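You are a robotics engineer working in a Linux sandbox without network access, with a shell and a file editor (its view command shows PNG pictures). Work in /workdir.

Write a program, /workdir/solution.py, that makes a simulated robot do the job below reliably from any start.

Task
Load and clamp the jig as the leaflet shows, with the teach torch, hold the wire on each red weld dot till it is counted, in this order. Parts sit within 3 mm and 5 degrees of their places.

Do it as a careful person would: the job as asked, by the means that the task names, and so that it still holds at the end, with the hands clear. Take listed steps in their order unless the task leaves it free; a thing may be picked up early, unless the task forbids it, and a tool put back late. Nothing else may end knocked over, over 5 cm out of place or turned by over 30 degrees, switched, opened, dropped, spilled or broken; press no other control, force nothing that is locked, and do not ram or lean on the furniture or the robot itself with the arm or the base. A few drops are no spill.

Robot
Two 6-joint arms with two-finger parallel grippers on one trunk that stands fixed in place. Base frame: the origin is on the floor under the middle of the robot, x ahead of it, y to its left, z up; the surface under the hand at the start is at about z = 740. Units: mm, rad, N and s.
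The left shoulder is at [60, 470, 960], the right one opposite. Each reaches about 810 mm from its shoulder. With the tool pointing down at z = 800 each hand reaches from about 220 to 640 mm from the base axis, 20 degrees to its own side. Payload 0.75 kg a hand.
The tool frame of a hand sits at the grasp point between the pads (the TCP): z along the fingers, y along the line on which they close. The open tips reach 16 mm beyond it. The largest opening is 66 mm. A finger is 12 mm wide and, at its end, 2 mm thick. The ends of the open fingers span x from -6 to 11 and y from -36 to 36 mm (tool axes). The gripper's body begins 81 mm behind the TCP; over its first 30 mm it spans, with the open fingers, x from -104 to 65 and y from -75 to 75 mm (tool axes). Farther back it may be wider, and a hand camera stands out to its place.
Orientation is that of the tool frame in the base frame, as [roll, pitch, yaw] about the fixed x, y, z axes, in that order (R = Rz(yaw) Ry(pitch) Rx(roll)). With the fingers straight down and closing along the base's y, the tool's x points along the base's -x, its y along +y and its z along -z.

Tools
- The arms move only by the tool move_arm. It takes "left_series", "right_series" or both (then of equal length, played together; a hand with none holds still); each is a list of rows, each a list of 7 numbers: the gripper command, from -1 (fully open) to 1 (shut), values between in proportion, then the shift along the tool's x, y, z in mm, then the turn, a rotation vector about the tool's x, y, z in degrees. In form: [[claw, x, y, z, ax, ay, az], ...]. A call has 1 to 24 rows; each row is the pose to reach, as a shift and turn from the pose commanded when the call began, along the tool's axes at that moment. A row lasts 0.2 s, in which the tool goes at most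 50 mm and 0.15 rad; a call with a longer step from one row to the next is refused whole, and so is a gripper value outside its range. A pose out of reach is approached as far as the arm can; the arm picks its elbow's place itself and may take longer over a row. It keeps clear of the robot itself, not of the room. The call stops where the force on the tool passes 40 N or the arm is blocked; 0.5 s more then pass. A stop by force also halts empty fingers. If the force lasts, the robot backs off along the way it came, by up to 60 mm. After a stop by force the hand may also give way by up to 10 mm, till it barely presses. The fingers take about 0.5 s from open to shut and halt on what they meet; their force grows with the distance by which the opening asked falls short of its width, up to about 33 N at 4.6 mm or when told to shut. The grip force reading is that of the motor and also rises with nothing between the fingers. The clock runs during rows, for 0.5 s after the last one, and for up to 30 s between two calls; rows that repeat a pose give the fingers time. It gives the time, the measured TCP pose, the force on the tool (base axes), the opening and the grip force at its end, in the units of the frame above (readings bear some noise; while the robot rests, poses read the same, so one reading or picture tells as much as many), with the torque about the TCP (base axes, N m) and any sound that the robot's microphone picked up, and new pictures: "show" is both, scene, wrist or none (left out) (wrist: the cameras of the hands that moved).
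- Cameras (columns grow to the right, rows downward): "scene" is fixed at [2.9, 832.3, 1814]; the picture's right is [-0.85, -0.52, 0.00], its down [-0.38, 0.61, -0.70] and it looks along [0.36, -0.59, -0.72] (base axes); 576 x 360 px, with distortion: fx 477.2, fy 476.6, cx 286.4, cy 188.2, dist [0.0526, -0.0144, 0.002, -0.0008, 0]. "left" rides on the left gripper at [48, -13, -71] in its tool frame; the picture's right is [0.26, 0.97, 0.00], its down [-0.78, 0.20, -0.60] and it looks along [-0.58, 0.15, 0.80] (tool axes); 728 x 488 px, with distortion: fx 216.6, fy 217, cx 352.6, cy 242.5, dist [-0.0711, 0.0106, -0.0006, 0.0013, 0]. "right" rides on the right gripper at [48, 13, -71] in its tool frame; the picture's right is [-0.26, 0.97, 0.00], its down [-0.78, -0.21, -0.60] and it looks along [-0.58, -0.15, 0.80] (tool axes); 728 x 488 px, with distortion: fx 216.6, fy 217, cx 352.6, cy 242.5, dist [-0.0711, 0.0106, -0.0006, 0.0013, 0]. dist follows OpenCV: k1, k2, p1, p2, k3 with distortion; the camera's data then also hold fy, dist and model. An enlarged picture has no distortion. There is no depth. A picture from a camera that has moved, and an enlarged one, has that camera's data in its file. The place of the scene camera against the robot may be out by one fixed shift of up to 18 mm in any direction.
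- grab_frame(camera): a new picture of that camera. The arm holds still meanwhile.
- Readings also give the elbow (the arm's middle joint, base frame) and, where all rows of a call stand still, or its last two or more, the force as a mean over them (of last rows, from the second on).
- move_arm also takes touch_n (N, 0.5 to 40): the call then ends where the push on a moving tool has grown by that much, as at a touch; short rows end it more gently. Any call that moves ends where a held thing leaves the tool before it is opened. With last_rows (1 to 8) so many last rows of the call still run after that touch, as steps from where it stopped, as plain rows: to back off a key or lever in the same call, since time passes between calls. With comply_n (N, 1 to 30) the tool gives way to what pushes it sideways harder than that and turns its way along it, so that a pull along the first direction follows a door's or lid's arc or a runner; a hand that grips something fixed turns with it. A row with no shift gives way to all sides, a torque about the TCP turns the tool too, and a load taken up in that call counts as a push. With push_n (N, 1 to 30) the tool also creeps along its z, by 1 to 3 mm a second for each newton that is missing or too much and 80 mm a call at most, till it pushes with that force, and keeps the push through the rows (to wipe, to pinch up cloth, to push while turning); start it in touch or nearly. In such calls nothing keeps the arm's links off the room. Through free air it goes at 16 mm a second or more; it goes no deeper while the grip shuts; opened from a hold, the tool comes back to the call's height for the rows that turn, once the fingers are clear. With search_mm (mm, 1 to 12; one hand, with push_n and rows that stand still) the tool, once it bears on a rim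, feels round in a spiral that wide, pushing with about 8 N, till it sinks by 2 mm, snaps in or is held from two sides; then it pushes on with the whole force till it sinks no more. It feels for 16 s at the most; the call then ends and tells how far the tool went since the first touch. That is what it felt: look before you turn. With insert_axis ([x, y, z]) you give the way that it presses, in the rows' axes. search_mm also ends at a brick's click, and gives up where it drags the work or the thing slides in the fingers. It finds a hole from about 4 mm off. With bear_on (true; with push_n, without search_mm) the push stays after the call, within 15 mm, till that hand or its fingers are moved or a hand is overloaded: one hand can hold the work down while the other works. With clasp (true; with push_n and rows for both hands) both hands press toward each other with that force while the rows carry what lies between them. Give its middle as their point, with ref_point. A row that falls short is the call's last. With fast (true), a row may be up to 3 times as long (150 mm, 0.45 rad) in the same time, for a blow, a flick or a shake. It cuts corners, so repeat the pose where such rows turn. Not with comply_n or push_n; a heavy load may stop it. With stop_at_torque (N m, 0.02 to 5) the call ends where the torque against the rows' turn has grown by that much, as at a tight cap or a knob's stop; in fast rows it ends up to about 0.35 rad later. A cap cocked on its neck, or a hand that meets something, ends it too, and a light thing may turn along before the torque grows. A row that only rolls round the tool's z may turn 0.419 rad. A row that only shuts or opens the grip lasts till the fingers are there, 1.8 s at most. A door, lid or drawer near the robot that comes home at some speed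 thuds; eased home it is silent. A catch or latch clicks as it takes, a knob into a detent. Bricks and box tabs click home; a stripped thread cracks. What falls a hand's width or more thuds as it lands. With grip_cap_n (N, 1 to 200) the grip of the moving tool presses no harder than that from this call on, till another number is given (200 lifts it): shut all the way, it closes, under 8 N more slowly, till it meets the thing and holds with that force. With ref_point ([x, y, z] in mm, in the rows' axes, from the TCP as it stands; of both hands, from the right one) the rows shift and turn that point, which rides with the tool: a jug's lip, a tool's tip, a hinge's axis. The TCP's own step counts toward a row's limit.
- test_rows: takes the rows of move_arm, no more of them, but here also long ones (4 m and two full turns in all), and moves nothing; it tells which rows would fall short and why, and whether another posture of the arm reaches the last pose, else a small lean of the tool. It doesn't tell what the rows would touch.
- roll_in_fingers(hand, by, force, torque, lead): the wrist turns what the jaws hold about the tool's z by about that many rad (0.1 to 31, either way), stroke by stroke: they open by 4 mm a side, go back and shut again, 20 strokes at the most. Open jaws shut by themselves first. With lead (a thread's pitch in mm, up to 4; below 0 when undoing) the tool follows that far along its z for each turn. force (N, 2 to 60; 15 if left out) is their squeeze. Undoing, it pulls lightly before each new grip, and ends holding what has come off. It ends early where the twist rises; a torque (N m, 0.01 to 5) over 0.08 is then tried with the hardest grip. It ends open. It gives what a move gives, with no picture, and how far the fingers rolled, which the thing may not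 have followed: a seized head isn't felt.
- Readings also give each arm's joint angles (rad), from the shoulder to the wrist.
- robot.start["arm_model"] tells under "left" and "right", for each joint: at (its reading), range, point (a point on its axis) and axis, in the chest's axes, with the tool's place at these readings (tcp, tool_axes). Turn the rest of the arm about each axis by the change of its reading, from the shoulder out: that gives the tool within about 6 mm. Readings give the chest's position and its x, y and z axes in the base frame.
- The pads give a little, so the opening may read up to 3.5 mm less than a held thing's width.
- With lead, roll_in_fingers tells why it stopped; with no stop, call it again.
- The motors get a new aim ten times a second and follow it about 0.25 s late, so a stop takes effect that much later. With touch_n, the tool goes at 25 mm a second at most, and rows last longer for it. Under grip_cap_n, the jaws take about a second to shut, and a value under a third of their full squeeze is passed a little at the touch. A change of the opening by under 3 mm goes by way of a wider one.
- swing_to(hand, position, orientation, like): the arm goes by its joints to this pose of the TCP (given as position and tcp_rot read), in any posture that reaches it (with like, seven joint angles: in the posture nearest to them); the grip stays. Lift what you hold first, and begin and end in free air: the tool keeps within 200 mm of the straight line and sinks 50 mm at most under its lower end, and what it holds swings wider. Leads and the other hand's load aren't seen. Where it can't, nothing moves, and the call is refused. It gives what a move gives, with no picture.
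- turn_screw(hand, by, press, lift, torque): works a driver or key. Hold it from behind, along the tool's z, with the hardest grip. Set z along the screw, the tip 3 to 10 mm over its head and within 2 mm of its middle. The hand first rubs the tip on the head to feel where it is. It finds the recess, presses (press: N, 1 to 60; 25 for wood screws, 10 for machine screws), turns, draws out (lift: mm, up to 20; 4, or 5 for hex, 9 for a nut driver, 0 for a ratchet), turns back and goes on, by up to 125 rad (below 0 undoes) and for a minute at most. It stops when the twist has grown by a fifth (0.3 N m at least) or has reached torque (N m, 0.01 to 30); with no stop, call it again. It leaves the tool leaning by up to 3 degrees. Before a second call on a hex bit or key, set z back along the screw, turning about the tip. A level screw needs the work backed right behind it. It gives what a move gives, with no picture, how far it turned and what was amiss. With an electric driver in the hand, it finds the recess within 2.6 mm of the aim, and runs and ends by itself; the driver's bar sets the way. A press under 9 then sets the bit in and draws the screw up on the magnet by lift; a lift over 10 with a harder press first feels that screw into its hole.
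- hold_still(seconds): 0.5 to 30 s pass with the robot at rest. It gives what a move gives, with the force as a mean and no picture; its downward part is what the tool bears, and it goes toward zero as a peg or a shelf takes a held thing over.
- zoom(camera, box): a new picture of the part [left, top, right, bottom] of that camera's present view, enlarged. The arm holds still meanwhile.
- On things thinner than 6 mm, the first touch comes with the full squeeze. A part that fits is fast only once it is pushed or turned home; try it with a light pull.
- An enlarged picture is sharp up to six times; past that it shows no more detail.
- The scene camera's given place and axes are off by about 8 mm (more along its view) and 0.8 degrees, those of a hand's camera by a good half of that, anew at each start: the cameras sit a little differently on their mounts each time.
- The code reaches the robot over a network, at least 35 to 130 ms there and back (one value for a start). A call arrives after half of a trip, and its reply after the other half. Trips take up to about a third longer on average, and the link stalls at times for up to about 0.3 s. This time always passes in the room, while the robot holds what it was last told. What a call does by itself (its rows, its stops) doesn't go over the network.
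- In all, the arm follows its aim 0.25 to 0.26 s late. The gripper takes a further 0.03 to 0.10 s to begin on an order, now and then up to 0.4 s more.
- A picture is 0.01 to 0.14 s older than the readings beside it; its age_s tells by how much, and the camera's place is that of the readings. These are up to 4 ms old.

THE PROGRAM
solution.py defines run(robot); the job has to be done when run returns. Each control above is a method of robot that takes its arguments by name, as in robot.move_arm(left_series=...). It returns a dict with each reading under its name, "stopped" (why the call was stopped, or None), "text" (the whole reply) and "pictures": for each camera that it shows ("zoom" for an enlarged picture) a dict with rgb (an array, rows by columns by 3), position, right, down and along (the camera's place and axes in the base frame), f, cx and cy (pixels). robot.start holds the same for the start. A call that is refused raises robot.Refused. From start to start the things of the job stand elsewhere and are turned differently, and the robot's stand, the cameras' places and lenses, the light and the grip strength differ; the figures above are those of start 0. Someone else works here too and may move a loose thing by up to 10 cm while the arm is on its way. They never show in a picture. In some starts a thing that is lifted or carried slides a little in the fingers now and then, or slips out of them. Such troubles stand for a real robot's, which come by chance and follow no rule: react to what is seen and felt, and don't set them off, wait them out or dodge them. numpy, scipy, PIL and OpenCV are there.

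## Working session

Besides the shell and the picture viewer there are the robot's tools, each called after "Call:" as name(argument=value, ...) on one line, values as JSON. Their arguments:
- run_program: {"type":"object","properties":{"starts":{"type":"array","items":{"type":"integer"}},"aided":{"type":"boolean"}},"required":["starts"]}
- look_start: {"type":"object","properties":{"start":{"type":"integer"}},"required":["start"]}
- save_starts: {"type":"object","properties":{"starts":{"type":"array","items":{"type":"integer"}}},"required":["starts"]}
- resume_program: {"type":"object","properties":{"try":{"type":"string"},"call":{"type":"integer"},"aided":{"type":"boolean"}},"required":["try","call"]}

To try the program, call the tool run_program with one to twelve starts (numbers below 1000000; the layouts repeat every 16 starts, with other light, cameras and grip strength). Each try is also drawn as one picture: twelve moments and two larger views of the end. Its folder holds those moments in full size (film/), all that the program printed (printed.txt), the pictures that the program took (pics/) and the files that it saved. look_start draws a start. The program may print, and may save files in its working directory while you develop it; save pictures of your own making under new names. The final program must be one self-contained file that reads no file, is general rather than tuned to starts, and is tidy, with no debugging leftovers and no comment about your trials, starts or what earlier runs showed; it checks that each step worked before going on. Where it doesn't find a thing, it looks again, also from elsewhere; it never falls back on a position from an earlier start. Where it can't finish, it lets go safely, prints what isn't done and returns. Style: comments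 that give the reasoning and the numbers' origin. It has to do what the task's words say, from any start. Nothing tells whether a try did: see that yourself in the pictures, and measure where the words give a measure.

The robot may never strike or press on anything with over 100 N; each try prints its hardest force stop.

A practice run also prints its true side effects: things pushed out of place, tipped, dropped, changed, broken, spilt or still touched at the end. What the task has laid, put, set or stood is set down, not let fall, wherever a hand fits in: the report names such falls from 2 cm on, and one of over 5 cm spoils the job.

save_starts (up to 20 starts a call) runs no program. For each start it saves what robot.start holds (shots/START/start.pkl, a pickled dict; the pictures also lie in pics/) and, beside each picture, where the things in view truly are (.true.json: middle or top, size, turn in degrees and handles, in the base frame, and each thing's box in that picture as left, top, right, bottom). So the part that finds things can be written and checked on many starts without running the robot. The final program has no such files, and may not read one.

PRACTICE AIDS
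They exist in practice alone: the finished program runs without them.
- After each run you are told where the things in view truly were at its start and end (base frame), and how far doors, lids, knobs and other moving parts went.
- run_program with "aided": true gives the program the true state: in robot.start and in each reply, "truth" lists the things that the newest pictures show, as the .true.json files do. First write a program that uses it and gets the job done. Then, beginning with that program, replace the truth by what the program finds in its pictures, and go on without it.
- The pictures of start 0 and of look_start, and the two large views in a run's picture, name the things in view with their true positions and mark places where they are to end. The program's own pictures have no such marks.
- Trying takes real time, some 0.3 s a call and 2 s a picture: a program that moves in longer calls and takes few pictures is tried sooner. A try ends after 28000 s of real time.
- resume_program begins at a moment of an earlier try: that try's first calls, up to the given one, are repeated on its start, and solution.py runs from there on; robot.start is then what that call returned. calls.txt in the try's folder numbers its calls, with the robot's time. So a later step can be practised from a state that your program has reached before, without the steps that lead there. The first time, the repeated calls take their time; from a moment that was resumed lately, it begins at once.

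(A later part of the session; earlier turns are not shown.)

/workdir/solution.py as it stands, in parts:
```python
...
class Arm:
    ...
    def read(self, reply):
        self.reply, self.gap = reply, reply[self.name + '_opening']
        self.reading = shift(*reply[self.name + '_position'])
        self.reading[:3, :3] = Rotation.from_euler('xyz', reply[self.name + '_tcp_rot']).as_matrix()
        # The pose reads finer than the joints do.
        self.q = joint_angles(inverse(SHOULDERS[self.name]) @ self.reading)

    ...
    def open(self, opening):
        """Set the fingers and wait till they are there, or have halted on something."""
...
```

```bash
cd /workdir && cat src/p5_arm.py src/p7_cell.py
```

```text
# ------------------------------------------------------------------ an arm

class Trouble(Exception):
    """A step that did not work, and what was seen or felt."""


# The links as robot.start['arm_model'] gives them: waist, shoulder, elbow, roll, pitch, roll.
SHOULDERS = {'left': shift(60, 470, 960), 'right': shift(60, -470, 960)}
LINKS = [(shift(), 'z'), (shift(), 'y'), (shift(59.55, 0, 300), 'y'),
         (shift(z=200), 'z'), (shift(z=100), 'y'), (shift(z=199.7), 'z')]
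# Rough masses (kg) and their places on links 1 to 5: only the shape of the sag matters.
MASSES = [(0.8, (20, 0, 200)), (0.32, (0, 0, 105)), (0.41, (0, 0, 51)), (0.12, (0, 0, 50)),
          (0.6, (-15, 0, -105))]
# Within the joints' ranges. The shoulder gets no farther than 66.5 degrees, near a straight elbow
# friction reads as a crash, and near a straight wrist the two rolls spin.
LOWEST = np.array([-120, -60, 33, -150, 8, -171.0])
HIGHEST = np.array([120, 66.5, 150, 150, 122, 171.0])
# How far each joint rests from its command after moving backward (first row) and forward.
FRICTION = np.array([[0.12, 2.4, 0.6, 0.1, 0.1, 0.0], [-0.1, 0.25, 0.1, -0.1, -0.1, -0.2]])
# What may be wrong in the readings, as standard deviations: the shoulder's pose, the joints' zeros,
# their sag per N m, their gain per radian, the tool's pose, and a rest that holds only nearby.
ERRORS = np.array([[15, 15, 6, 0.4, 0.4, 0.1], [1, 1.2, 1.2, 2, 1.5, 3.5], [0.01, 0.2, 0.3, 1, 0.8, 2],
                   [0.2, 0.8, 0.4, 0.3, 0.3, 0.1], [1, 1, 1, 0.3, 0.3, 0.3],
                   [0.5, 0.5, 0.5, 0.12, 0.12, 0.1]])


def link_poses(q):
    turns = [link @ turn(axis, q[..., k]) for k, (link, axis) in enumerate(LINKS)]
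    return list(itertools.accumulate(turns, np.matmul))


def joint_angles(T):
    """The inverse of link_poses, elbow up. Out of reach, the arm points toward the pose."""
    wrist = T[..., :3, 3] - 199.7 * T[..., :3, 2]
    upper, crank = np.hypot(59.55, 300), np.degrees(np.arctan2(59.55, 300))
    bend = np.arccos(np.clip((length(wrist) ** 2 - upper ** 2 - 300 ** 2) / (600 * upper), -1,
                             np.cos(np.radians(LOWEST[2] - 7 - crank))))
    waist, elbow = heading(wrist), np.degrees(bend) + crank
    shoulder = tilt(unit(wrist)) - crank - np.degrees(np.arctan2(np.sin(bend), upper / 300 + np.cos(bend)))
    rest = turn('y', -shoulder - elbow) @ turn('z', -waist) @ T
    return np.stack([waist, shoulder, elbow, heading(rest[..., 2]), tilt(rest[..., 2]),
                     heading(rest[..., 2, :2] * (-1, 1))], -1)


def within_range(q):
    return ((q >= LOWEST) & (q <= HIGHEST)).all(-1)


def subdivide(corners, pace=1.0):
    """Joint angles, one set a row, along straight legs: about 30 mm or 7 degrees a row."""
    path = []
    for a, b in zip(corners, corners[1:]):
        n = int(np.max(abs(b - a) / (3.5, 3, 4, 7, 6, 7)) / pace) + 1
        path += [a + (b - a) * k / n for k in range(1, n + 1)]
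    return path


class Arm:
    """One arm, moved by its joints in the jig's frame and calibrated by a Kalman filter."""

    def __init__(self, robot, name):
        self.robot, self.name = robot, name
        self.shoulder = SHOULDERS[name]  # in the jig's frame, once the jig is found
        self.errors, self.spread = np.zeros(ERRORS.size), sigmas(*ERRORS.ravel())
        self.held, self.grip = None, None  # the thing in the hand, and the tool's pose in its frame
        self.read(robot.start)
        self.opening = min(self.gap, 66)
        self.aim, self.goal = self.q, self.q  # the command, and where it was to bring the joints
        self.lag = FRICTION.copy()
        self.mount = self.find_mount(View(robot.start['pictures'][name]))

    def take_command(self):
        """Rows count from the commanded pose, which no reading gives: so command a known one."""
        self.aim = self.goal = self.q
        try:
            self.read(self.robot.swing_to(hand=self.name, position=self.reply[self.name + '_position'],
                                          orientation=self.reply[self.name + '_tcp_rot'],
                                          like=self.reply[self.name + '_joint angles']))
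        except self.robot.Refused:
            self.aim = self.q - FRICTION.mean(0)
        self.lag = FRICTION.copy()

    def read(self, reply):
        self.reply, self.gap = reply, reply[self.name + '_opening']
        self.reading = shift(*reply[self.name + '_position'])
        self.reading[:3, :3] = Rotation.from_euler('xyz', reply[self.name + '_tcp_rot']).as_matrix()
        # The pose reads finer than the joints do.
        self.q = joint_angles(inverse(SHOULDERS[self.name]) @ self.reading)

    def find_mount(self, view):
        """The camera's pose on the tool, from where the fingers show in its picture."""
        view.pose = inverse(self.reading) @ view.pose
        fingers = finger_pair(FINGER_END, self.gap)
        outline = outline_of(fingers)
        fit = match(view, outline[outline[:, 0, 2] > -20], fingers, [], view.pose,
                    sigmas(3.5, 3.5, 5, 0.5, 0.5, 0.5))
        return view.pose @ inverse(to_pose(fit.step))

    def joint_errors(self, q, errors):
        _, zero, sag, gain, _, _ = errors.reshape(6, 6)
        links, torques, moment, weight = link_poses(q), np.zeros(q.shape), 0, 0
        for k in range(5, 0, -1):
            mass, place = MASSES[k - 1]
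            moment, weight = moment + mass * links[k][..., :3, :] @ (*place, 1), weight + mass
            lever = moment - weight * links[k][..., :3, 3]
            axis = links[k][..., :3, 'xyz'.index(LINKS[k][1])]
            torques[..., k] = (np.cross(lever, (0, 0, -0.00981)) * axis).sum(-1)
        return zero + sag * torques + gain * np.radians(q - (0, 25, 75, 0, 60, 0))

    def pose_at(self, q, errors=None):
        errors = self.errors if errors is None else errors
        tool = link_poses(q + self.joint_errors(q, errors))[-1]
        return self.shoulder @ to_pose(errors[:6]) @ tool @ to_pose(errors[24:30] + errors[30:])

    def joints_for(self, pose):
        errors = self.errors
        q = joint_angles(inverse(self.shoulder @ to_pose(errors[:6])) @ pose
                         @ inverse(to_pose(errors[24:30] + errors[30:])))
        return q - self.joint_errors(q - errors[6:12], errors)

    @property
    def pose(self):
        return self.pose_at(self.q)

    def place_camera(self, view):
        view.pose = self.pose @ self.mount
        view.hand = moved(finger_pair(FINGER, self.gap) + HAND_BODY[:1], self.pose)

    def calibrate(self, view, others):
        """Give a hand picture its true pose, and learn the arm's errors from it."""
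        self.place_camera(view)
        hiding = others + (moved(self.held.kind.solids, self.load_pose) if self.held else [])
        expected = inverse(view.pose)

        def linearised(errors):
            steps = np.array([to_step(expected @ self.pose_at(self.q, errors + nudge) @ self.mount)
                              for nudge in np.eye(len(errors) + 1, len(errors)) * 0.01])
            return steps[-1], (steps[:-1] - steps[-1]).T * 100

        _, slope = linearised(self.errors)
        fit = locate_camera(view, hiding, slope @ self.spread @ slope.T + sigmas(1, 1, 1, 0.2, 0.2, 0.2))
        if fit:
            # Neighbouring edge samples err alike, so a picture is trusted to 0.2 mm at best.
            noise = inverse(fit.information + sigmas(*[0.02] * 6)) * 3 + sigmas(0.2, 0.2, 0.2, 0.04, 0.04, 0.04)
            errors = self.errors
            for _ in range(3):
                step, slope = linearised(errors)
                gain = self.spread @ slope.T @ inverse(slope @ self.spread @ slope.T + noise)
                errors = self.errors + gain @ (fit.step - step + slope @ (errors - self.errors))
            self.errors, self.spread = errors, self.spread - gain @ slope @ self.spread
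            self.spread = (self.spread + self.spread.T) / 2
        self.place_camera(view)
        return fit

    def forget_nearby(self, travel):
        """The error that holds only nearby fades over some 25 degrees of joint travel."""
        kept = np.r_[np.ones(30), np.full(6, np.exp(-travel / 25))]
        self.errors = self.errors * kept
        self.spread = self.spread * np.outer(kept, kept) + np.diag((1 - kept ** 2) * ERRORS.ravel() ** 2)

    def send(self, aims, **options):
        """Command these joint angles, a row each. False if the robot stopped short."""
        aims = list(aims)
        while aims:
            start, steps = inverse(link_poses(self.aim)[-1]), [np.zeros(6)]
            # A rotation vector turns over at 180 degrees, so a call ends well before that.
            while aims and len(steps) <= 24 and length(steps[-1][3:]) < 120:
                step = to_step(start @ link_poses(aims[0])[-1])
                if (length((step - steps[-1]).reshape(2, 3)) < (48, 8.3)).all():
                    steps.append(step)
                    self.aim = aims.pop(0)
                else:
                    aims.insert(0, (self.aim + aims[0]) / 2)
            before, rows = self.q, np.insert(steps[1:], 0, 1 - self.opening / 33, axis=1).tolist()
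            self.read(self.robot.move_arm(**{self.name + '_series': rows}, **({} if aims else options)))
            self.forget_nearby(length(self.q - before))
            stopped = self.reply['stopped'] or ''
            if stopped:
                self.aim = self.goal = self.q  # after a stop the command is the measured pose
            if self.held and ('left the tool' in stopped or self.gap < 4):
                raise Trouble('the %s slipped out of the fingers' % self.let_go().kind.name)
            if stopped:
                return False
        return True

    def follow(self, path, free=True):
        """Bring the joints along a path, each commanded as far beyond it as friction holds it back.

        `free` says that nothing is in touch, so that any lag is the joints' own and can be learnt.
        """
        aims, aim, way = [], self.aim, np.full(6, -1)
        for q in path:
            moving = abs(q - self.goal) > 0.04
            way = np.where(moving, q > self.goal, way)
            aim = np.where(moving, q - self.lag[way, range(6)], aim)
            self.goal = np.where(moving, q, self.goal)
            aims.append(np.clip(aim, LOWEST - (3, 3, 7, 3, 4, 3), HIGHEST + (3, 0, 3, 3, 3, 3)))
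        if not self.send(aims + aims[-1:]):
            return False
        for k in np.flatnonzero((way >= 0) & free):
            lag = self.lag[way[k], k] + 0.7 * (self.q[k] - self.goal[k])
            self.lag[way[k], k] = np.clip(lag, FRICTION[way[k], k] - 1.8, FRICTION[way[k], k] + 1.8)
        return True

    def line(self, start, end, pace):
        """Joint angles along a straight move of the tool, `pace` mm a row."""
        step = to_step(inverse(start) @ end)
        n = int(max(length(step[:3]), 3 * length(step[3:])) / pace) + 1
        return list(self.joints_for(np.array([start @ to_pose(step * k / n) for k in range(1, n + 1)])))

    def slide(self, pose, pace=8.0, free=True):
        self.goal = self.q
        return self.follow(self.line(self.pose, pose, pace), free)

    def miss(self, pose, points=(FINGER_TIPS,)):
        """How far these points of the tool are from where a pose has them, in plan and upward."""
        misses = carry(self.pose, points) - carry(pose, points)
        return np.array([length(misses[:, :2]).max(), max(misses[:, 2], key=abs)])

    def reach(self, pose, tolerances, points=(FINGER_TIPS,)):
        """Move straight to a pose, and nudge the joints till the miss is within these tolerances.

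        The joints stick and slip by a millimetre or two, so it is a matter of trying again.
        """
        def misses(wrist):
            return carry(self.pose_at(np.r_[self.q[:3], wrist]), points) - carry(pose, points)

        self.slide(pose)
        for tries in range(8):
            if (abs(self.miss(pose, points)) < np.multiply(tolerances, 1 + tries / 7)).all():
                return
            target, self.goal = self.joints_for(pose), self.q
            # The wrist sticks least, so it makes up for what the other joints lack, if that is little.
            wrist = least_squares(lambda wrist: np.r_[misses(wrist)[:, :2].ravel(), (wrist - target[3:]) / 3], target[3:]).x
            if abs(wrist - target[3:]).max() < 1.3 and abs(misses(wrist)[:, 2]).max() < 0.8 * tolerances[1]:
                target = np.r_[self.q[:3], wrist]
            off = abs(target - self.q) > (0.06, 0.15, 0.15, 0.1, 0.08, 0.2)
            self.follow(subdivide([self.q, np.where(off, target, self.q)], 0.3))
        if (abs(self.miss(pose, points)) > np.add(tolerances, 3)).any():
            raise Trouble('the %s hand does not get to where it is sent' % self.name)

    def open(self, opening):
        """Set the fingers and wait till they are there, or have halted on something."""
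        self.opening = float(np.clip(opening, 0, 66))
        for _ in range(3):
            before = self.gap
            self.send([self.aim] * 3)
            if abs(self.gap - self.opening) < 1.5 or abs(self.gap - before) < 0.5:
                return

    @property
    def load_pose(self):
        return self.pose @ inverse(self.grip)

    def take(self, thing, pose):
        """Take a thing that was at this pose to be in the hand, whose fingers have centred it."""
        grip = inverse(pose) @ self.pose
        axis = np.eye(3)[2 if thing.kind in PEGS else 0]
        self.held, self.grip = thing, grip @ shift(y=carry(inverse(grip), carry(grip, FINGER_TIPS) * axis)[1])

    def let_go(self):
        """Take the held thing to be no longer in the hand."""
        thing, self.held = self.held, None
        thing.put(levelled(thing.kind, self.load_pose))
        return thing


# ------------------------------------------------------------------ the robot at the bench

PARKED = {'left': np.array([-80.0, -15, 115, 0, 80, 0]), 'right': np.array([80.0, -15, 115, 0, 80, 0])}
FOREARM = box((-30, 30), (-35, 35), (-200, 100), spacing=25)  # in the frame of the forearm's roll


class Cell:
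    """The two arms, and what is known of the things on the bench."""

    def __init__(self, robot):
        self.robot = robot
        self.arms = [Arm(robot, name) for name in SHOULDERS]
        self.levers = [Thing(LEVER, lever_pose(quadrant, LEVER_OPEN)) for quadrant in QUADRANTS]
        self.torch = Thing(TORCH, TORCH_AT_REST)
        self.leaflet = Thing(LEAFLET, shift(245, 205, TABLE))  # give or take 60 mm, till it is seen
        self.parts = []
        self.scene = View(robot.start['pictures']['scene'])

    def loose(self, *but):
        but += tuple(arm.held for arm in self.arms)
        return [solid for thing in [*self.levers, self.torch, self.leaflet, *self.parts] if thing not in but
                for solid in thing.solids]

    def obstacles(self, *but):
        return FIXED + self.loose(*but)

    def enlarge(self, camera, view, points):
        """A new picture, from where `view` was taken, that these points fill, or with 0.25 mm a pixel."""
        pixels = view.project(points)
        finest = 0.25 * view.focal[0] / carry(inverse(view.pose), points)[:, 2].mean()
        scale = np.clip(max(finest, *np.ptp(pixels, axis=0) / view.size), 1 / 6, 0.9)
        half = view.size * scale / 2
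        middle = np.clip((pixels.min(0) + pixels.max(0)) / 2, half, view.size - half)
        reply = self.robot.zoom(camera=camera, box=np.r_[middle - half, middle + half].astype(int).tolist())
        close = View(reply['pictures']['zoom'])
        close.pose, close.hand = view.pose, view.hand
        return close

    def find_jig(self):
        """Draw the arms out of the scene camera's way, and put everything into the jig's frame."""
        for arm in self.arms:
            arm.take_command()
            arm.follow(subdivide([arm.q, np.r_[arm.q[0], PARKED[arm.name][1:]], PARKED[arm.name]]))
        for _ in range(3):
            self.scene = View(self.robot.grab_frame(camera='scene')['pictures']['scene'])
            given = self.scene.pose
            for jig in jig_guesses(self.scene):
                self.scene.pose = inverse(jig) @ given
                close = self.enlarge('scene', self.scene, box((-170, 170), (-260, 200), (TABLE, 800)).points)
                if locate_camera(close, self.loose(), sigmas(10, 10, 12, 0.8, 0.8, 0.8)):
                    self.scene.pose = close.pose
                    for arm in self.arms:
                        arm.shoulder = inverse(jig) @ arm.shoulder
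                    self.leaflet.put(measure(self.scene, LEAFLET, self.leaflet.pose, [], self.leaflet.pose,
                                             sigmas(20, 30, 2, 0.3, 0.5, 4)).pose)
                    return
        raise Trouble('the scene camera does not show the jig')

    def route(self, arm, goal):
        """The lowest way over the bench that leaves 18 mm of room, else the roomiest."""
        obstacles = self.obstacles()
        body = hand_solids(arm.opening) + (moved(arm.held.kind.solids, inverse(arm.grip)) if arm.held else [])

        def room(path):
            path = np.array(path)
            return min(clearance(moved(body, pose) + [FOREARM.moved(arm.shoulder @ forearm)], obstacles)
                       for pose, forearm in zip(arm.pose_at(path), link_poses(path)[3]))

        def climb(q, height):
            pose = arm.pose_at(q)
            rise = max(0, height - min(solid.low[2] for solid in moved(body, pose)))
            inward = unit(arm.shoulder[:2, 3] - pose[:2, 3])
            tops = [np.clip(arm.joints_for(shift(*way * rise, rise) @ pose), LOWEST, HIGHEST)
                    for way in (inward * 0.15, -pose[:2, 2], inward)]
            return max(tops, key=lambda top: min(8, room(subdivide([q, top]))))

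        routes = []
        for height in (825, 865, 900, 960, 1040):  # over pins, clamps, the torch and the leaflet
            tops = [climb(arm.q, height), climb(goal, height)]
            routes.append((room(subdivide(tops, 0.7)), -height, [*tops, goal]))
            if routes[-1][0] >= 18:
                break
        gap, _, corners = max(routes)
        if gap < 3:
            raise Trouble('there is no free way for the %s arm' % arm.name)
        return corners

    def travel(self, arm, goal):
        """Go to these joint angles. Only one arm is over the bench at a time."""
        if goal is not PARKED[arm.name]:
            self.park(*[other for other in self.arms if other is not arm])
        goal = np.clip(goal, LOWEST, HIGHEST)
        # In a stretched arm friction alone can read as 40 N and stop the call: go on more slowly.
        for pace in (1, 0.5, 0.3, 0.3):
            if arm.follow(subdivide([arm.q] + self.route(arm, goal), pace)):
                if abs(arm.q - goal).max() < 3:
                    return
                arm.take_command()  # friction explains no such miss
        raise Trouble('the %s arm does not get through: %s' % (arm.name, arm.reply['stopped']))

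    def park(self, *arms):
        for arm in arms:
            if abs(arm.q - PARKED[arm.name]).max() > 6:
                self.travel(arm, PARKED[arm.name])

    def look(self, arm):
        arm.send([arm.aim], show='wrist')
        view = View(arm.reply['pictures'][arm.name])
        arm.calibrate(view, self.loose())
        return view

    def look_at(self, arm, spot, distance=300, side=(0, 0)):
        """Look at a spot from above, or from as far to one side (mm per mm of height) as the arm can."""
        azimuth, lean, roll = combinations(range(0, 360, 20), range(0, 61, 12), range(0, 360, 30))
        sights = shift(*spot) @ turn('z', azimuth) @ turn('y', 180 + lean) @ turn('z', roll) @ shift(z=-distance)
        # The middle of the camera's free view, over the fingertips, is 20 degrees off the tool's z.
        tools = sights @ turn('y', 20) @ shift(*-arm.mount[:3, 3])
        joints = arm.joints_for(tools)
        costs = strain(joints) + 6 * length(sights[:, :3, 2] + unit(np.r_[side, 1])) + length(joints - arm.q) / 200
        arm.opening = arm.opening if arm.held else 66
        for i in np.argsort(costs)[:np.isfinite(costs).sum()]:
            if hand_gap(tools[i], 66, self.obstacles()) > 15:
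                self.travel(arm, joints[i])
                break
        return self.look(arm)

    def nearest_arm(self, place):
        return min(self.arms, key=lambda arm: length(arm.shoulder[:2, 3] - place[:2]))

    def close_up(self, arm, view, kind, pose):
        return self.enlarge(arm.name, view, carry(pose, kind.corners + 15 * np.sign(kind.corners)))

    def missing(self, kind):
        return sum(slot[0] is kind for slot in SLOTS) > sum(part.kind is kind for part in self.parts)

    def spot_parts(self, arm, view, thorough):
        """Add the missing parts that a picture suggests and an enlarged one bears out."""
        closes = []
        for group in ([RAIL], [PLAIN, MARKED], [PIN], [BUSH]):
            find = bar_suspects if group[0] in BARS else peg_suspects
            for ends in find(view, group[0], self.loose()) if any(map(self.missing, group)) else []:
                kinds, beneath = list(filter(self.missing, group)), view.on_level([view.project(ends.mean(0))], TABLE + 8)
                if not kinds or not view.shows(beneath, [solid for part in self.parts for solid in part.solids]).all():
                    continue
                around = np.concatenate([circle(8) * 36 + end for end in ends])
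                if not any(close.frames(around).all() for close in closes):
                    closes.append(self.enlarge(arm.name, view, around))
                close = next((close for close in closes if close.frames(around).all()), closes[-1])
                part = identify(close, kinds, ends, self.obstacles(), thorough)
                if part and clearance(part.solids, self.obstacles()) > -5:
                    self.parts.append(part)

    def survey(self, kinds, looks, near=None):
        """Look over the bench, first near a given place, till no part of these kinds is missing."""
        spots = [(0, -330), (0, 330), (160, -160), (-150, -150), (0, 0), (150, 100), (0, -480), (-150, 200), (0, 520)]
        if near is not None:
            spots = sorted([near[:2], *spots], key=lambda spot: length(near[:2] - spot))
        sides = [(0, 0), (-0.6, 0.3), (0.2, -0.6), (0.2, 0.6)]
        for (i, spot), (j, side) in sorted(itertools.product(enumerate(spots), enumerate(sides)),
                                           key=lambda way: way[0][0] + way[1][0] * (6 if near is None else 1.5))[:looks]:
            if any(map(self.missing, kinds)):
                arm = self.nearest_arm(spot)
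                self.spot_parts(arm, self.look_at(arm, (*spot, PLATE), 230 if j else 300, side), j or near is not None)
```

```bash
cd /workdir && cat src/p8_load.py src/p9_clamps.py src/pa_torch.py; grep -n "rep\[\|reply\[" dev/mock.py | head -20; python3 - <<'E'
import pickle,glob
E
```

```text
# ------------------------------------------------------------------ loading the jig

# How far over its seat a part's lowest point is level with what it has to get into.
ENTRY = {RAIL: 14, MARKED: 25, PLAIN: 25, PIN: 37, BUSH: 24}


def examine(cell, arm, part, in_slot=False):
    """Measure a part from close by, or forget it if it is not about where it was."""
    view, kind, before = cell.look(arm), part.kind, part.pose
    close = cell.close_up(arm, view, kind, before)
    yaws = (0, -8, 8) if kind in PEGS and before[2, 2] < 0.9 else [0]
    fit = best_fit(close, kind, shift(*part.place) @ turn('z', yaws) @ shift(*-part.place) @ before, cell.obstacles(part))
    cell.parts = [other for other in cell.parts if (
        fit.share > SURE - 0.05 if other is part else other.done or not is_gone(view, other, cell.obstacles(other)))]
    if part in cell.parts:
        seen = fit.pose
        if kind in PEGS or not in_slot:
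            seen = settled(close, kind, seen, before if in_slot else rested(kind, seen))
        part.put(min(seen @ kind.spins, key=lambda pose: abs(pose - before).sum()))
    cell.spot_parts(arm, view, part not in cell.parts)
    if part not in cell.parts:
        raise Trouble('the %s is not where it was' % kind.name)


def check_grip(cell, arm):
    """Look at the held thing. It can slide along the pads and swing between them; a peg can also twist."""
    kind, view = arm.held.kind, cell.look(arm)
    close, pads = cell.close_up(arm, view, kind, arm.load_pose), arm.pose @ shift(*FINGER_TIPS)

    def fit_near(pose, rough):
        return measure(close, kind, pose, cell.obstacles(), pads, sigmas(2.5, 0.5, 3, 2, 2.5, 1), rough)

    fit = fit_near(arm.load_pose, False)
    if fit.share < 0.65:
        swing, other = combinations(range(-90, 91, 9), range(-2, 3))
        slips = turn('y', swing) @ (turn('z', 12 * other) if kind in PEGS else shift(x=9 * other))
        ranked = sorted((fit_near(pose, True) for pose in pads @ slips @ inverse(pads) @ arm.load_pose),
                        key=lambda rough: -rough.evidence)
        slipped = max((fit_near(rough.pose, False) for rough in ranked[:3]), key=lambda fine: fine.evidence)
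        if slipped.share > fit.share + 0.1:
            fit = slipped
    if fit.share > 0.45:
        arm.grip = inverse(fit.pose) @ arm.pose
    arm.held.put(arm.load_pose)


def roomy_opening(pose, width, obstacles):
    """The opening that leaves the fingers as much room inside as outside, up to 9 mm a side."""
    return max(width + np.arange(5, 19), key=lambda opening: min(
        (opening - width) / 2, clearance(moved(finger_pair(FINGER, opening), pose), obstacles) + 1))


def grasp(arm, pose, width, obstacles):
    """Come down round a thing from above, and shut the fingers on it."""
    arm.open(roomy_opening(pose, width, obstacles))
    arm.reach(shift(z=25) @ pose, (1.5, 5))
    arm.reach(pose, (1, 1.8))
    arm.open(0)
    # The pads give by up to 3.5 mm, and a thing held askew is wider.
    if not 0.7 * width < arm.gap < 1.35 * width:
        raise Trouble('the fingers shut to %.0f mm instead of %.0f' % (arm.gap, width))


def rise(arm, height):
    """Straight up; the shoulder's friction swallows some of a first try."""
    top = shift(z=height) @ arm.pose
    for _ in range(3):
        arm.slide(top)
        if arm.miss(top)[1] > -5:
            return


def way_out(part, tool, width, obstacles):
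    """The shortest drag after which a part can go straight up: it may lie under a clamp's handle."""
    around = [solid for solid in obstacles if solid is not BENCH_TOP]
    lying = clearance(moved(part.solids, shift(z=3)), around, 2)
    for reach, way in itertools.product((0, 8, 16, 24, 32, 45, 60, 90), circle(8)):
        drag = shift(*way * reach)
        if (all(clearance(moved(part.solids, shift(*way * reach * k / 4 + (0, 0, 3))), around) >= lying - 0.5 for k in range(1, 5))
                and all(clearance(moved(part.solids, shift(z=z) @ drag), around) > (3 if reach else -1) for z in (12, 30, 50))
                and (not reach or hand_gap(drag @ tool, width, around) > 2)):
            return drag
    return shift()


def hover(cell, arm, tool):
    """Go over a grasp, as low as the wide open hand is free."""
    above = next(pose for pose in shift(z=range(45, 400, 10)) @ tool if hand_gap(pose, 66, cell.obstacles()) > 8)
    arm.opening = 66
    cell.travel(arm, arm.joints_for(above))


def approach(cell, arm, part, tool):
    """Look at a part from over a grasp. Gives how it has moved, or None if that calls for a new plan."""
    planned = part.pose
    hover(cell, arm, tool)
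    examine(cell, arm, part)
    return part.pose @ inverse(planned) if distance_between(part.kind, part.pose, planned) < 7 else None


def pick(cell, move):
    """Take a part up, unless it is seen too far from where it was."""
    arm, part = move.arm, move.part
    change = approach(cell, arm, part, move.source @ move.grip)
    if change is None:
        return False
    tool = change @ move.source @ move.grip
    grasp(arm, tool, move.width, cell.obstacles(part))
    arm.take(part, change @ move.source)
    drag = way_out(part, tool, move.width, cell.obstacles())
    if drag[:2, 3].any():
        arm.reach(shift(z=1) @ drag @ tool, (3, 5))
    rise(arm, 45)
    return True


def draw_out(cell, part):
    """Stroke a part that no hand can get round toward where there is more room, and find it again."""
    arm, first, last = plan_drag(cell.arms, part, cell.obstacles(part))
    change = approach(cell, arm, part, first)
    if change is not None:
        arm.open(0)
        arm.reach(shift(z=10) @ change @ first, (1, 2))
        arm.slide(change @ first, 4, free=False)
        arm.follow(arm.line(change @ first, change @ last, 2.5), free=False)
        rise(arm, 50)
        cell.parts.remove(part)
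        cell.survey([part.kind], 8, part.place)


def enter(arm, move, side):
    """Bring a part's lowest points a centimetre into its slot."""
    kind = move.part.kind
    ends = [kind.low * (x, 0, 1) for x in ((-1, 1) if kind in BARS else [0])]
    ends, level = carry(inverse(arm.grip), ends), shift(z=ENTRY[kind] - 3 * (kind in PEGS)) @ move.target
    if kind in (MARKED, PLAIN):
        # A tube has 1 mm of play between the rails, less than the arm can aim. So one end goes in
        # first, well short of its rail, and is pushed against it; then the other end fits.
        edge = shift(side * kind.high[0], move.target[1, 3], FRAME)
        above, *steps = [edge @ shift(side * x, 0, z) @ turn('y', side * pitch) @ inverse(edge) @ level
                         for x, z, pitch in ((-4, 4, 7), (-4, -6, 7), (3, -6, 7), (3, -11, 0))]
    else:
        above, *steps = shift(z=[4, -10]) @ level
    arm.reach(above @ arm.grip, (0.8, 2.2), ends)
    for step in steps:
        arm.slide(step @ arm.grip, 2.5, free=False)


def put(cell, move, side):
    """Set the held part down and let go. False, with it still in hand, if it does not get there."""
    arm, part, kind = move.arm, move.part, move.part.kind
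    entry = ENTRY[kind] * move.in_jig
    cell.travel(arm, arm.joints_for(shift(z=entry + 30) @ move.target @ arm.grip))
    for _ in range(3):
        arm.slide(shift(z=entry + 15) @ move.target @ arm.grip)
        believed = arm.load_pose
        check_grip(cell, arm)
        tool = move.target @ arm.grip
        if np.isinf(reach_cost(arm, tool[None])) or hand_gap(shift(z=3) @ tool, move.width + 3, cell.obstacles()) < -1:
            return False
        if distance_between(kind, believed, arm.load_pose) < 5:
            break
    if move.in_jig:
        enter(arm, move, side)
        check_grip(cell, arm)
        height = part.place[2] - move.target[2, 3]
        if height > entry - 5 - 3 * (kind in PEGS) or distance_between(kind, part.pose, shift(z=height) @ move.target) > 4:
            rise(arm, entry + 15 - height)
            return False
    else:
        arm.reach(shift(z=6) @ tool, (3, 2))
    tool = move.target @ arm.grip
    arm.slide(shift(z=-2.5) @ tool, 4, free=False)
    arm.let_go()
    arm.open(roomy_opening(tool, move.width, cell.obstacles(part)))
    part.put(shift(z=-3 * (move.in_jig and kind in PEGS)) @ move.target)
    rise(arm, 45)
    return True


def advance(cell, move, slots):
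    """Make a carry toward the first of these slots, or to a free spot if there are none."""
    part = move.part
    if not (move.arm.held or pick(cell, move)):
        return
    for tries, side in enumerate((1, -1, 1, -1, 1)):
        if put(cell, move, side):
            if move.in_jig:
                examine(cell, move.arm, part, in_slot=True)
            return
        # After three tries a new grip is the better hope, so the part goes back on the bench.
        move = plan_move(cell.arms, part, slots if tries < 2 else [], cell.obstacles())
        if not move:
            break
    raise Trouble('the %s cannot be set down' % part.kind.name)


def sits(part, slot):
    """The task allows 3 mm. An end that has not dropped home is 5 mm up or more, on a stop's slope."""
    return length(part.place - slot[:3, 3]) < 2.8 and distance_between(part.kind, part.pose, slot) < 4


def in_the_way(part):
    """Whether a part is where the frame is to lie, or the fingers that lay it."""
    return clearance(part.solids, [box((-70, 70), (-130, 130), (PLATE, 850), spacing=10)]) < 14


def recover(cell):
    """After a trouble: set down what is still held, open the hand and lift it clear."""
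    for arm in cell.arms:
        if arm.held:
            lowered = next(shift(z=-z) for z in range(0, 400, 2) if clearance(
                moved(arm.held.kind.solids, shift(z=-z) @ arm.load_pose)
                + moved(hand_solids(arm.gap), shift(z=-z) @ arm.pose), cell.obstacles()) < 1)
            arm.slide(lowered @ arm.pose, 4, free=False)
            arm.let_go()
        if hand_gap(arm.pose, arm.gap, cell.obstacles()) < 10:
            arm.open(max(arm.opening, arm.gap + 8 * (arm.opening == 0)))
            rise(arm, 50)


def next_move(cell, kind, slots):
    """The part to move next, its move if there is one, and the slots that it is bound for."""
    loose = sorted((part for part in cell.parts if not part.done), key=lambda part: length(part.place - slots[0][:3, 3]))
    wishes = [(part, []) for part in loose if part.kind is not kind and in_the_way(part)]
    wishes = wishes or [(part, slots) for part in loose if part.kind is kind]
    first = wishes[0][0]
    if clearance(first.solids, moved(kind.solids, slots[0])) < 10:
        wishes = wishes[:1]
    wishes += [(part, []) for part in loose if part is not first and clearance(part.solids, first.solids, 30) < 30]
    for part, places in wishes:
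        move = plan_move(cell.arms, part, places, cell.obstacles(part))
        if move:
            return part, move, places
    return first, None, []


def fill(cell, kind, slots):
    """Get a part of this kind into the first slot. Each round does one carry, as the pictures call for."""
    trouble = 'it does not come to sit right'
    for _ in range(16):
        if all(part.done for part in cell.parts if part.kind is kind):
            cell.survey([kind], 30)
        spare = [part for part in cell.parts if part.kind is kind and not part.done]
        if not spare:
            raise Trouble('no picture shows the next %s' % kind.name)
        for part in spare:
            if sits(part, slots[0]):
                part.done = True
                part.put(slots[0])
                return
        part, move, places = next_move(cell, kind, slots)
        try:
            if move:
                advance(cell, move, places)
            else:
                draw_out(cell, part)
        except Trouble as error:
            trouble = error
            print('Trying again: %s.' % error)
            recover(cell)
            cell.parts = [other for other in cell.parts if other is not part]
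            cell.survey([part.kind], 8, part.place)
    raise Trouble('a %s is not loaded: %s' % (kind.name, trouble))


def load_jig(cell):
    # A first look at the jig calibrates each arm.
    for arm in cell.arms:
        cell.spot_parts(arm, cell.look_at(arm, (0, 0, PLATE)), False)
    cell.survey(BARS + PEGS, 10)
    for k, (kind, slot) in enumerate(SLOTS):
        # The near rail's slot is a good place for the far rail to change hands.
        fill(cell, kind, [slot] + [pose for other, pose in SLOTS[k + 1:] if other is kind is RAIL])


# ------------------------------------------------------------------ shutting the clamps

def read_lever(cell, arm, view, k):
    """The angle by which a clamp is seen to be open."""
    lever, quadrant = cell.levers[k], QUADRANTS[k]
    close = cell.enlarge(arm.name, view, carry(lever_pose(quadrant, 0), box((-75, 55), (-20, 20), (-30, 75)).points))
    poses = lever_pose(quadrant, np.arange(0, LEVER_OPEN + 1, 10))
    fit = max((measure(close, LEVER, pose, cell.obstacles(lever), pose, sigmas(1, 1, 1, 0.3, 3, 0.3)) for pose in poses),
              key=lambda fit: fit.evidence)
    if fit.share < 0.6:
        raise Trouble("a clamp's handle is not seen")
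    angle = -to_step(inverse(poses[0]) @ fit.pose)[4]
    lever.put(lever_pose(quadrant, angle))
    return angle


def plan_stroke(arm, quadrant, place, start, end, obstacles):
    """The cost, the arm, its tool's poses and the width, to turn a lever that it holds at a place.

    Handle and pad are round, so the fingers may close on them from any side, and the lever can
    swing between the pads: the hand's lean against the lever changes evenly along the stroke.
    """
    def tool(angle, spin, lean):
        return lever_pose(quadrant, angle) @ shift(x, 0, z) @ turn('z', spin) @ hold(0, 0, lean, 4)

    x, z, width = place
    angles = np.linspace(start, end, 2 + int((start - end) / 12))
    spins, leans = np.arange(0, 360, 15), np.arange(-160, 161, 5)
    tools = tool(angles, spins[:, None, None], leans[:, None])
    costs = reach_cost(arm, tools) + np.sin(np.radians(spins))[:, None, None] ** 2
    first, last = combinations(*[range(len(leans))] * 2)
    ways, steps, known = np.linspace(first, last, len(angles)).T.round().astype(int), np.arange(len(angles)), set()
    far_end = [solid for solid in LEVER.solids if solid.distance(np.array([x, 0, z])) > 25]
    while True:
        totals = costs[:, ways, steps].mean(-1) + abs(first - last) / 30
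        s, w = np.unravel_index(totals.argmin(), totals.shape)
        if np.isinf(totals[s, w]):
            return None
        new = {(s, lean, step) for lean, step in zip(ways[w], steps)} - known
        if not new:
            angle, lean = np.linspace((start, leans[ways[w, 0]]), (end, leans[ways[w, -1]]), 2 + int((start - end) / 4)).T
            return totals[s, w], arm, tool(angle, spins[s], lean), width
        for _, lean, step in new:
            # The lever's other end is in the way too; only at the ends of the stroke do the fingers open.
            around = obstacles + moved(far_end, lever_pose(quadrant, angles[step]))
            costs[s, lean, step] += crowding(tools[s, lean, step], width + 8 * (step in (0, steps[-1])), around)
        known |= new


# Where a lever can be held: x and z in its frame, and its width there.
HANDLE, PAD = [(-6.6, 54, 16.5), (-5.2, 42, 16.5)], [(40.5, -5, 13)]


def swing_lever(cell, lever, arm, tools, width):
    """Grip a lever and take it along these tool poses, or till its toggle clicks."""
    hover(cell, arm, tools[0])
    cell.look(arm)
    grasp(arm, tools[0], width, cell.obstacles(lever))
    for pace in (0.35, 0.2, 0.15):  # friction may read as 40 N and stop the call
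        rest = tools[length(tools[:, :3, 3] - arm.pose[:3, 3]).argmin():]
        if arm.follow(subdivide([arm.q, *arm.joints_for(rest)], pace), free=False) or 'click' in arm.reply['text']:
            break
    arm.open(roomy_opening(arm.pose, width, cell.obstacles(lever)))
    rise(arm, 70)


def shut_clamp(cell, k):
    lever, quadrant = cell.levers[k], QUADRANTS[k]
    arm, angles = cell.nearest_arm(lever.place), []
    for side in ((0, 0), (0, 0.4), (0, -0.4), (-0.4, 0)) * 2:
        try:
            angle = read_lever(cell, arm, cell.look_at(arm, lever.place, 240, side), k)
            if angle < 3:
                return
            # An open handle may be out of reach; the lever's other end then brings it up.
            for places, end in ((HANDLE, -2), (PAD, 25)):
                strokes = [plan_stroke(other, quadrant, place, angle, end, cell.obstacles(lever))
                           for place in places for other in cell.arms if angle > end]
                strokes = sorted(filter(None, strokes), key=lambda stroke: stroke[0])
                if strokes:
                    break
            else:
                raise Trouble('no hand can get at a clamp')
            # Where a stroke has left the lever as it was, the next best one is tried.
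            _, arm, tools, width = strokes[sum(abs(angle - earlier) < 8 for earlier in angles) % len(strokes)]
            angles.append(angle)
            swing_lever(cell, lever, arm, tools, width)
            lever.put(lever_pose(quadrant, max(end, 0)))
        except Trouble as error:
            print('Trying again: %s.' % error)
            recover(cell)
    raise Trouble('a clamp does not shut')


def shut_clamps(cell):
    """The farthest first, since a shut clamp's handle stands in the way."""
    places = [lever.place for lever in cell.levers]
    for k in np.argsort([-length(cell.nearest_arm(place).shoulder[:3, 3] - place) for place in places]):
        shut_clamp(cell, k)


# ------------------------------------------------------------------ teaching the dots

DOTS = np.array([(x * DOT, y * 117.5, FRAME) for x, y in QUADRANTS])


def plan_torch(arm, obstacles):
    """The grip on the torch, and its pose at each dot, with the nozzle as near plumb as reach allows."""
    along, lean, flip = combinations((-10, 0, 10, 20), range(-42, 43, 7), (0, 180))
    grips = hold(along, -4, lean) @ shift(*FINGER_TIPS) @ turn('z', flip) @ shift(*-FINGER_TIPS)
    yaw, slant = combinations(range(-170, 11, 6), range(0, 41, 4))
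    poses = shift(*DOTS.T)[:, None] @ turn('z', yaw) @ turn('y', slant) @ inverse(WIRE)
    awkward = np.array([[0 if clearance(moved(TORCH.solids, shift(z=8) @ pose), obstacles) > 9 else np.inf
                         for pose in row] for row in poses]) + (yaw / 120) ** 2 + (slant / 20) ** 4
    plans = []
    for grip, offset in zip(grips, along):
        tool = TORCH_AT_REST @ grip
        # The wrist must not take the long way round, which would wind the cable about the hand.
        rolls = (arm.joints_for(poses @ grip) - arm.joints_for(tool))[..., [3, 5]].sum(-1)
        costs = reach_cost(arm, poses @ grip, 15) + awkward + np.where(abs(rolls + yaw) < 120, 0, np.inf)
        cost = reach_cost(arm, tool[None], 35)[0] + crowding(tool, 38, obstacles) + (offset / 10) ** 2
        plans.append((cost + costs.min(1).sum() / 2, grip, poses[range(len(DOTS)), costs.argmin(1)]))
    cost, grip, poses = min(plans, key=lambda plan: plan[0])
    if np.isinf(cost):
        raise Trouble('the torch cannot be brought to all dots')
    return grip, poses


def see_torch_at_rest(cell, arm):
    fit = measure(cell.look(arm), TORCH, TORCH_AT_REST, cell.obstacles(cell.torch), TORCH_AT_REST,
                  sigmas(4, 3, 3, 3, 1, 1))
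    if fit.share < SURE or length(fit.step[1:3]) > 8 or length(fit.step[3:]) > 15:
        raise Trouble('the torch is not seen in its rest')
    cell.torch.put(fit.pose)


def take_torch(cell, arm, grip):
    torch = cell.torch
    hover(cell, arm, TORCH_AT_REST @ grip)
    see_torch_at_rest(cell, arm)
    grasp(arm, torch.pose @ grip, 28, cell.obstacles(torch))
    arm.take(torch, torch.pose)
    rise(arm, 35)


def watch_nozzle(cell, arm):
    """The handle hides the wire from the hand's own camera; the scene camera shows it beside the jig."""
    wire, pads = (arm.load_pose @ WIRE)[:3, 3], arm.pose @ shift(*FINGER_TIPS)
    view = cell.enlarge('scene', cell.scene, wire + combinations((-90, 90), (-90, 90), (-25, 70)).T)
    view.hand = moved(hand_solids(arm.gap), arm.pose)
    locate_camera(view, cell.loose() + moved(TORCH.solids, arm.load_pose), sigmas(0.3, 0.3, 0.3, 0.03, 0.03, 0.03))
    fit = measure(view, TORCH, arm.load_pose, cell.obstacles(), pads, sigmas(1, 1, 1, 0.8, 1, 0.6))
    if fit.share > SURE and (fit.contour[:, 4] == RED).all(1).sum() > 20:
        arm.grip = inverse(fit.pose) @ arm.pose


def teach_dot(cell, arm, pose):
    """Hold the wire on a dot till the teach unit sounds."""
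    cell.travel(arm, arm.joints_for(shift(z=25) @ pose @ arm.grip))
    for depth in (1, 3, 1, 4):
        check_grip(cell, arm)
        wire = [carry(inverse(arm.grip), WIRE[:3, 3])]
        arm.reach(shift(z=12) @ pose @ arm.grip, (3, 4), wire)
        watch_nozzle(cell, arm)
        arm.reach(shift(z=6) @ pose @ arm.grip, (0.8, 2), wire)
        arm.slide(shift(z=-depth) @ pose @ arm.grip, 2.5, free=False)
        arm.send([arm.aim] * 8)
        rise(arm, 25)
        if counted(cell):
            return
    raise Trouble('a weld dot is not counted')


def return_torch(cell, arm, rest):
    cell.travel(arm, arm.joints_for(shift(z=35) @ rest @ arm.grip))
    check_grip(cell, arm)
    arm.reach(shift(z=22) @ rest @ arm.grip, (1.5, 4))
    arm.slide(shift(z=-3) @ rest @ arm.grip, 4, free=False)
    arm.let_go()
    arm.open(46)
    rise(arm, 45)
    see_torch_at_rest(cell, arm)
```

```bash
cd /workdir && dev/build exp4_run && python3 -c "import ast;ast.parse(open('solution.py').read())"
```

```text
(no output)
```

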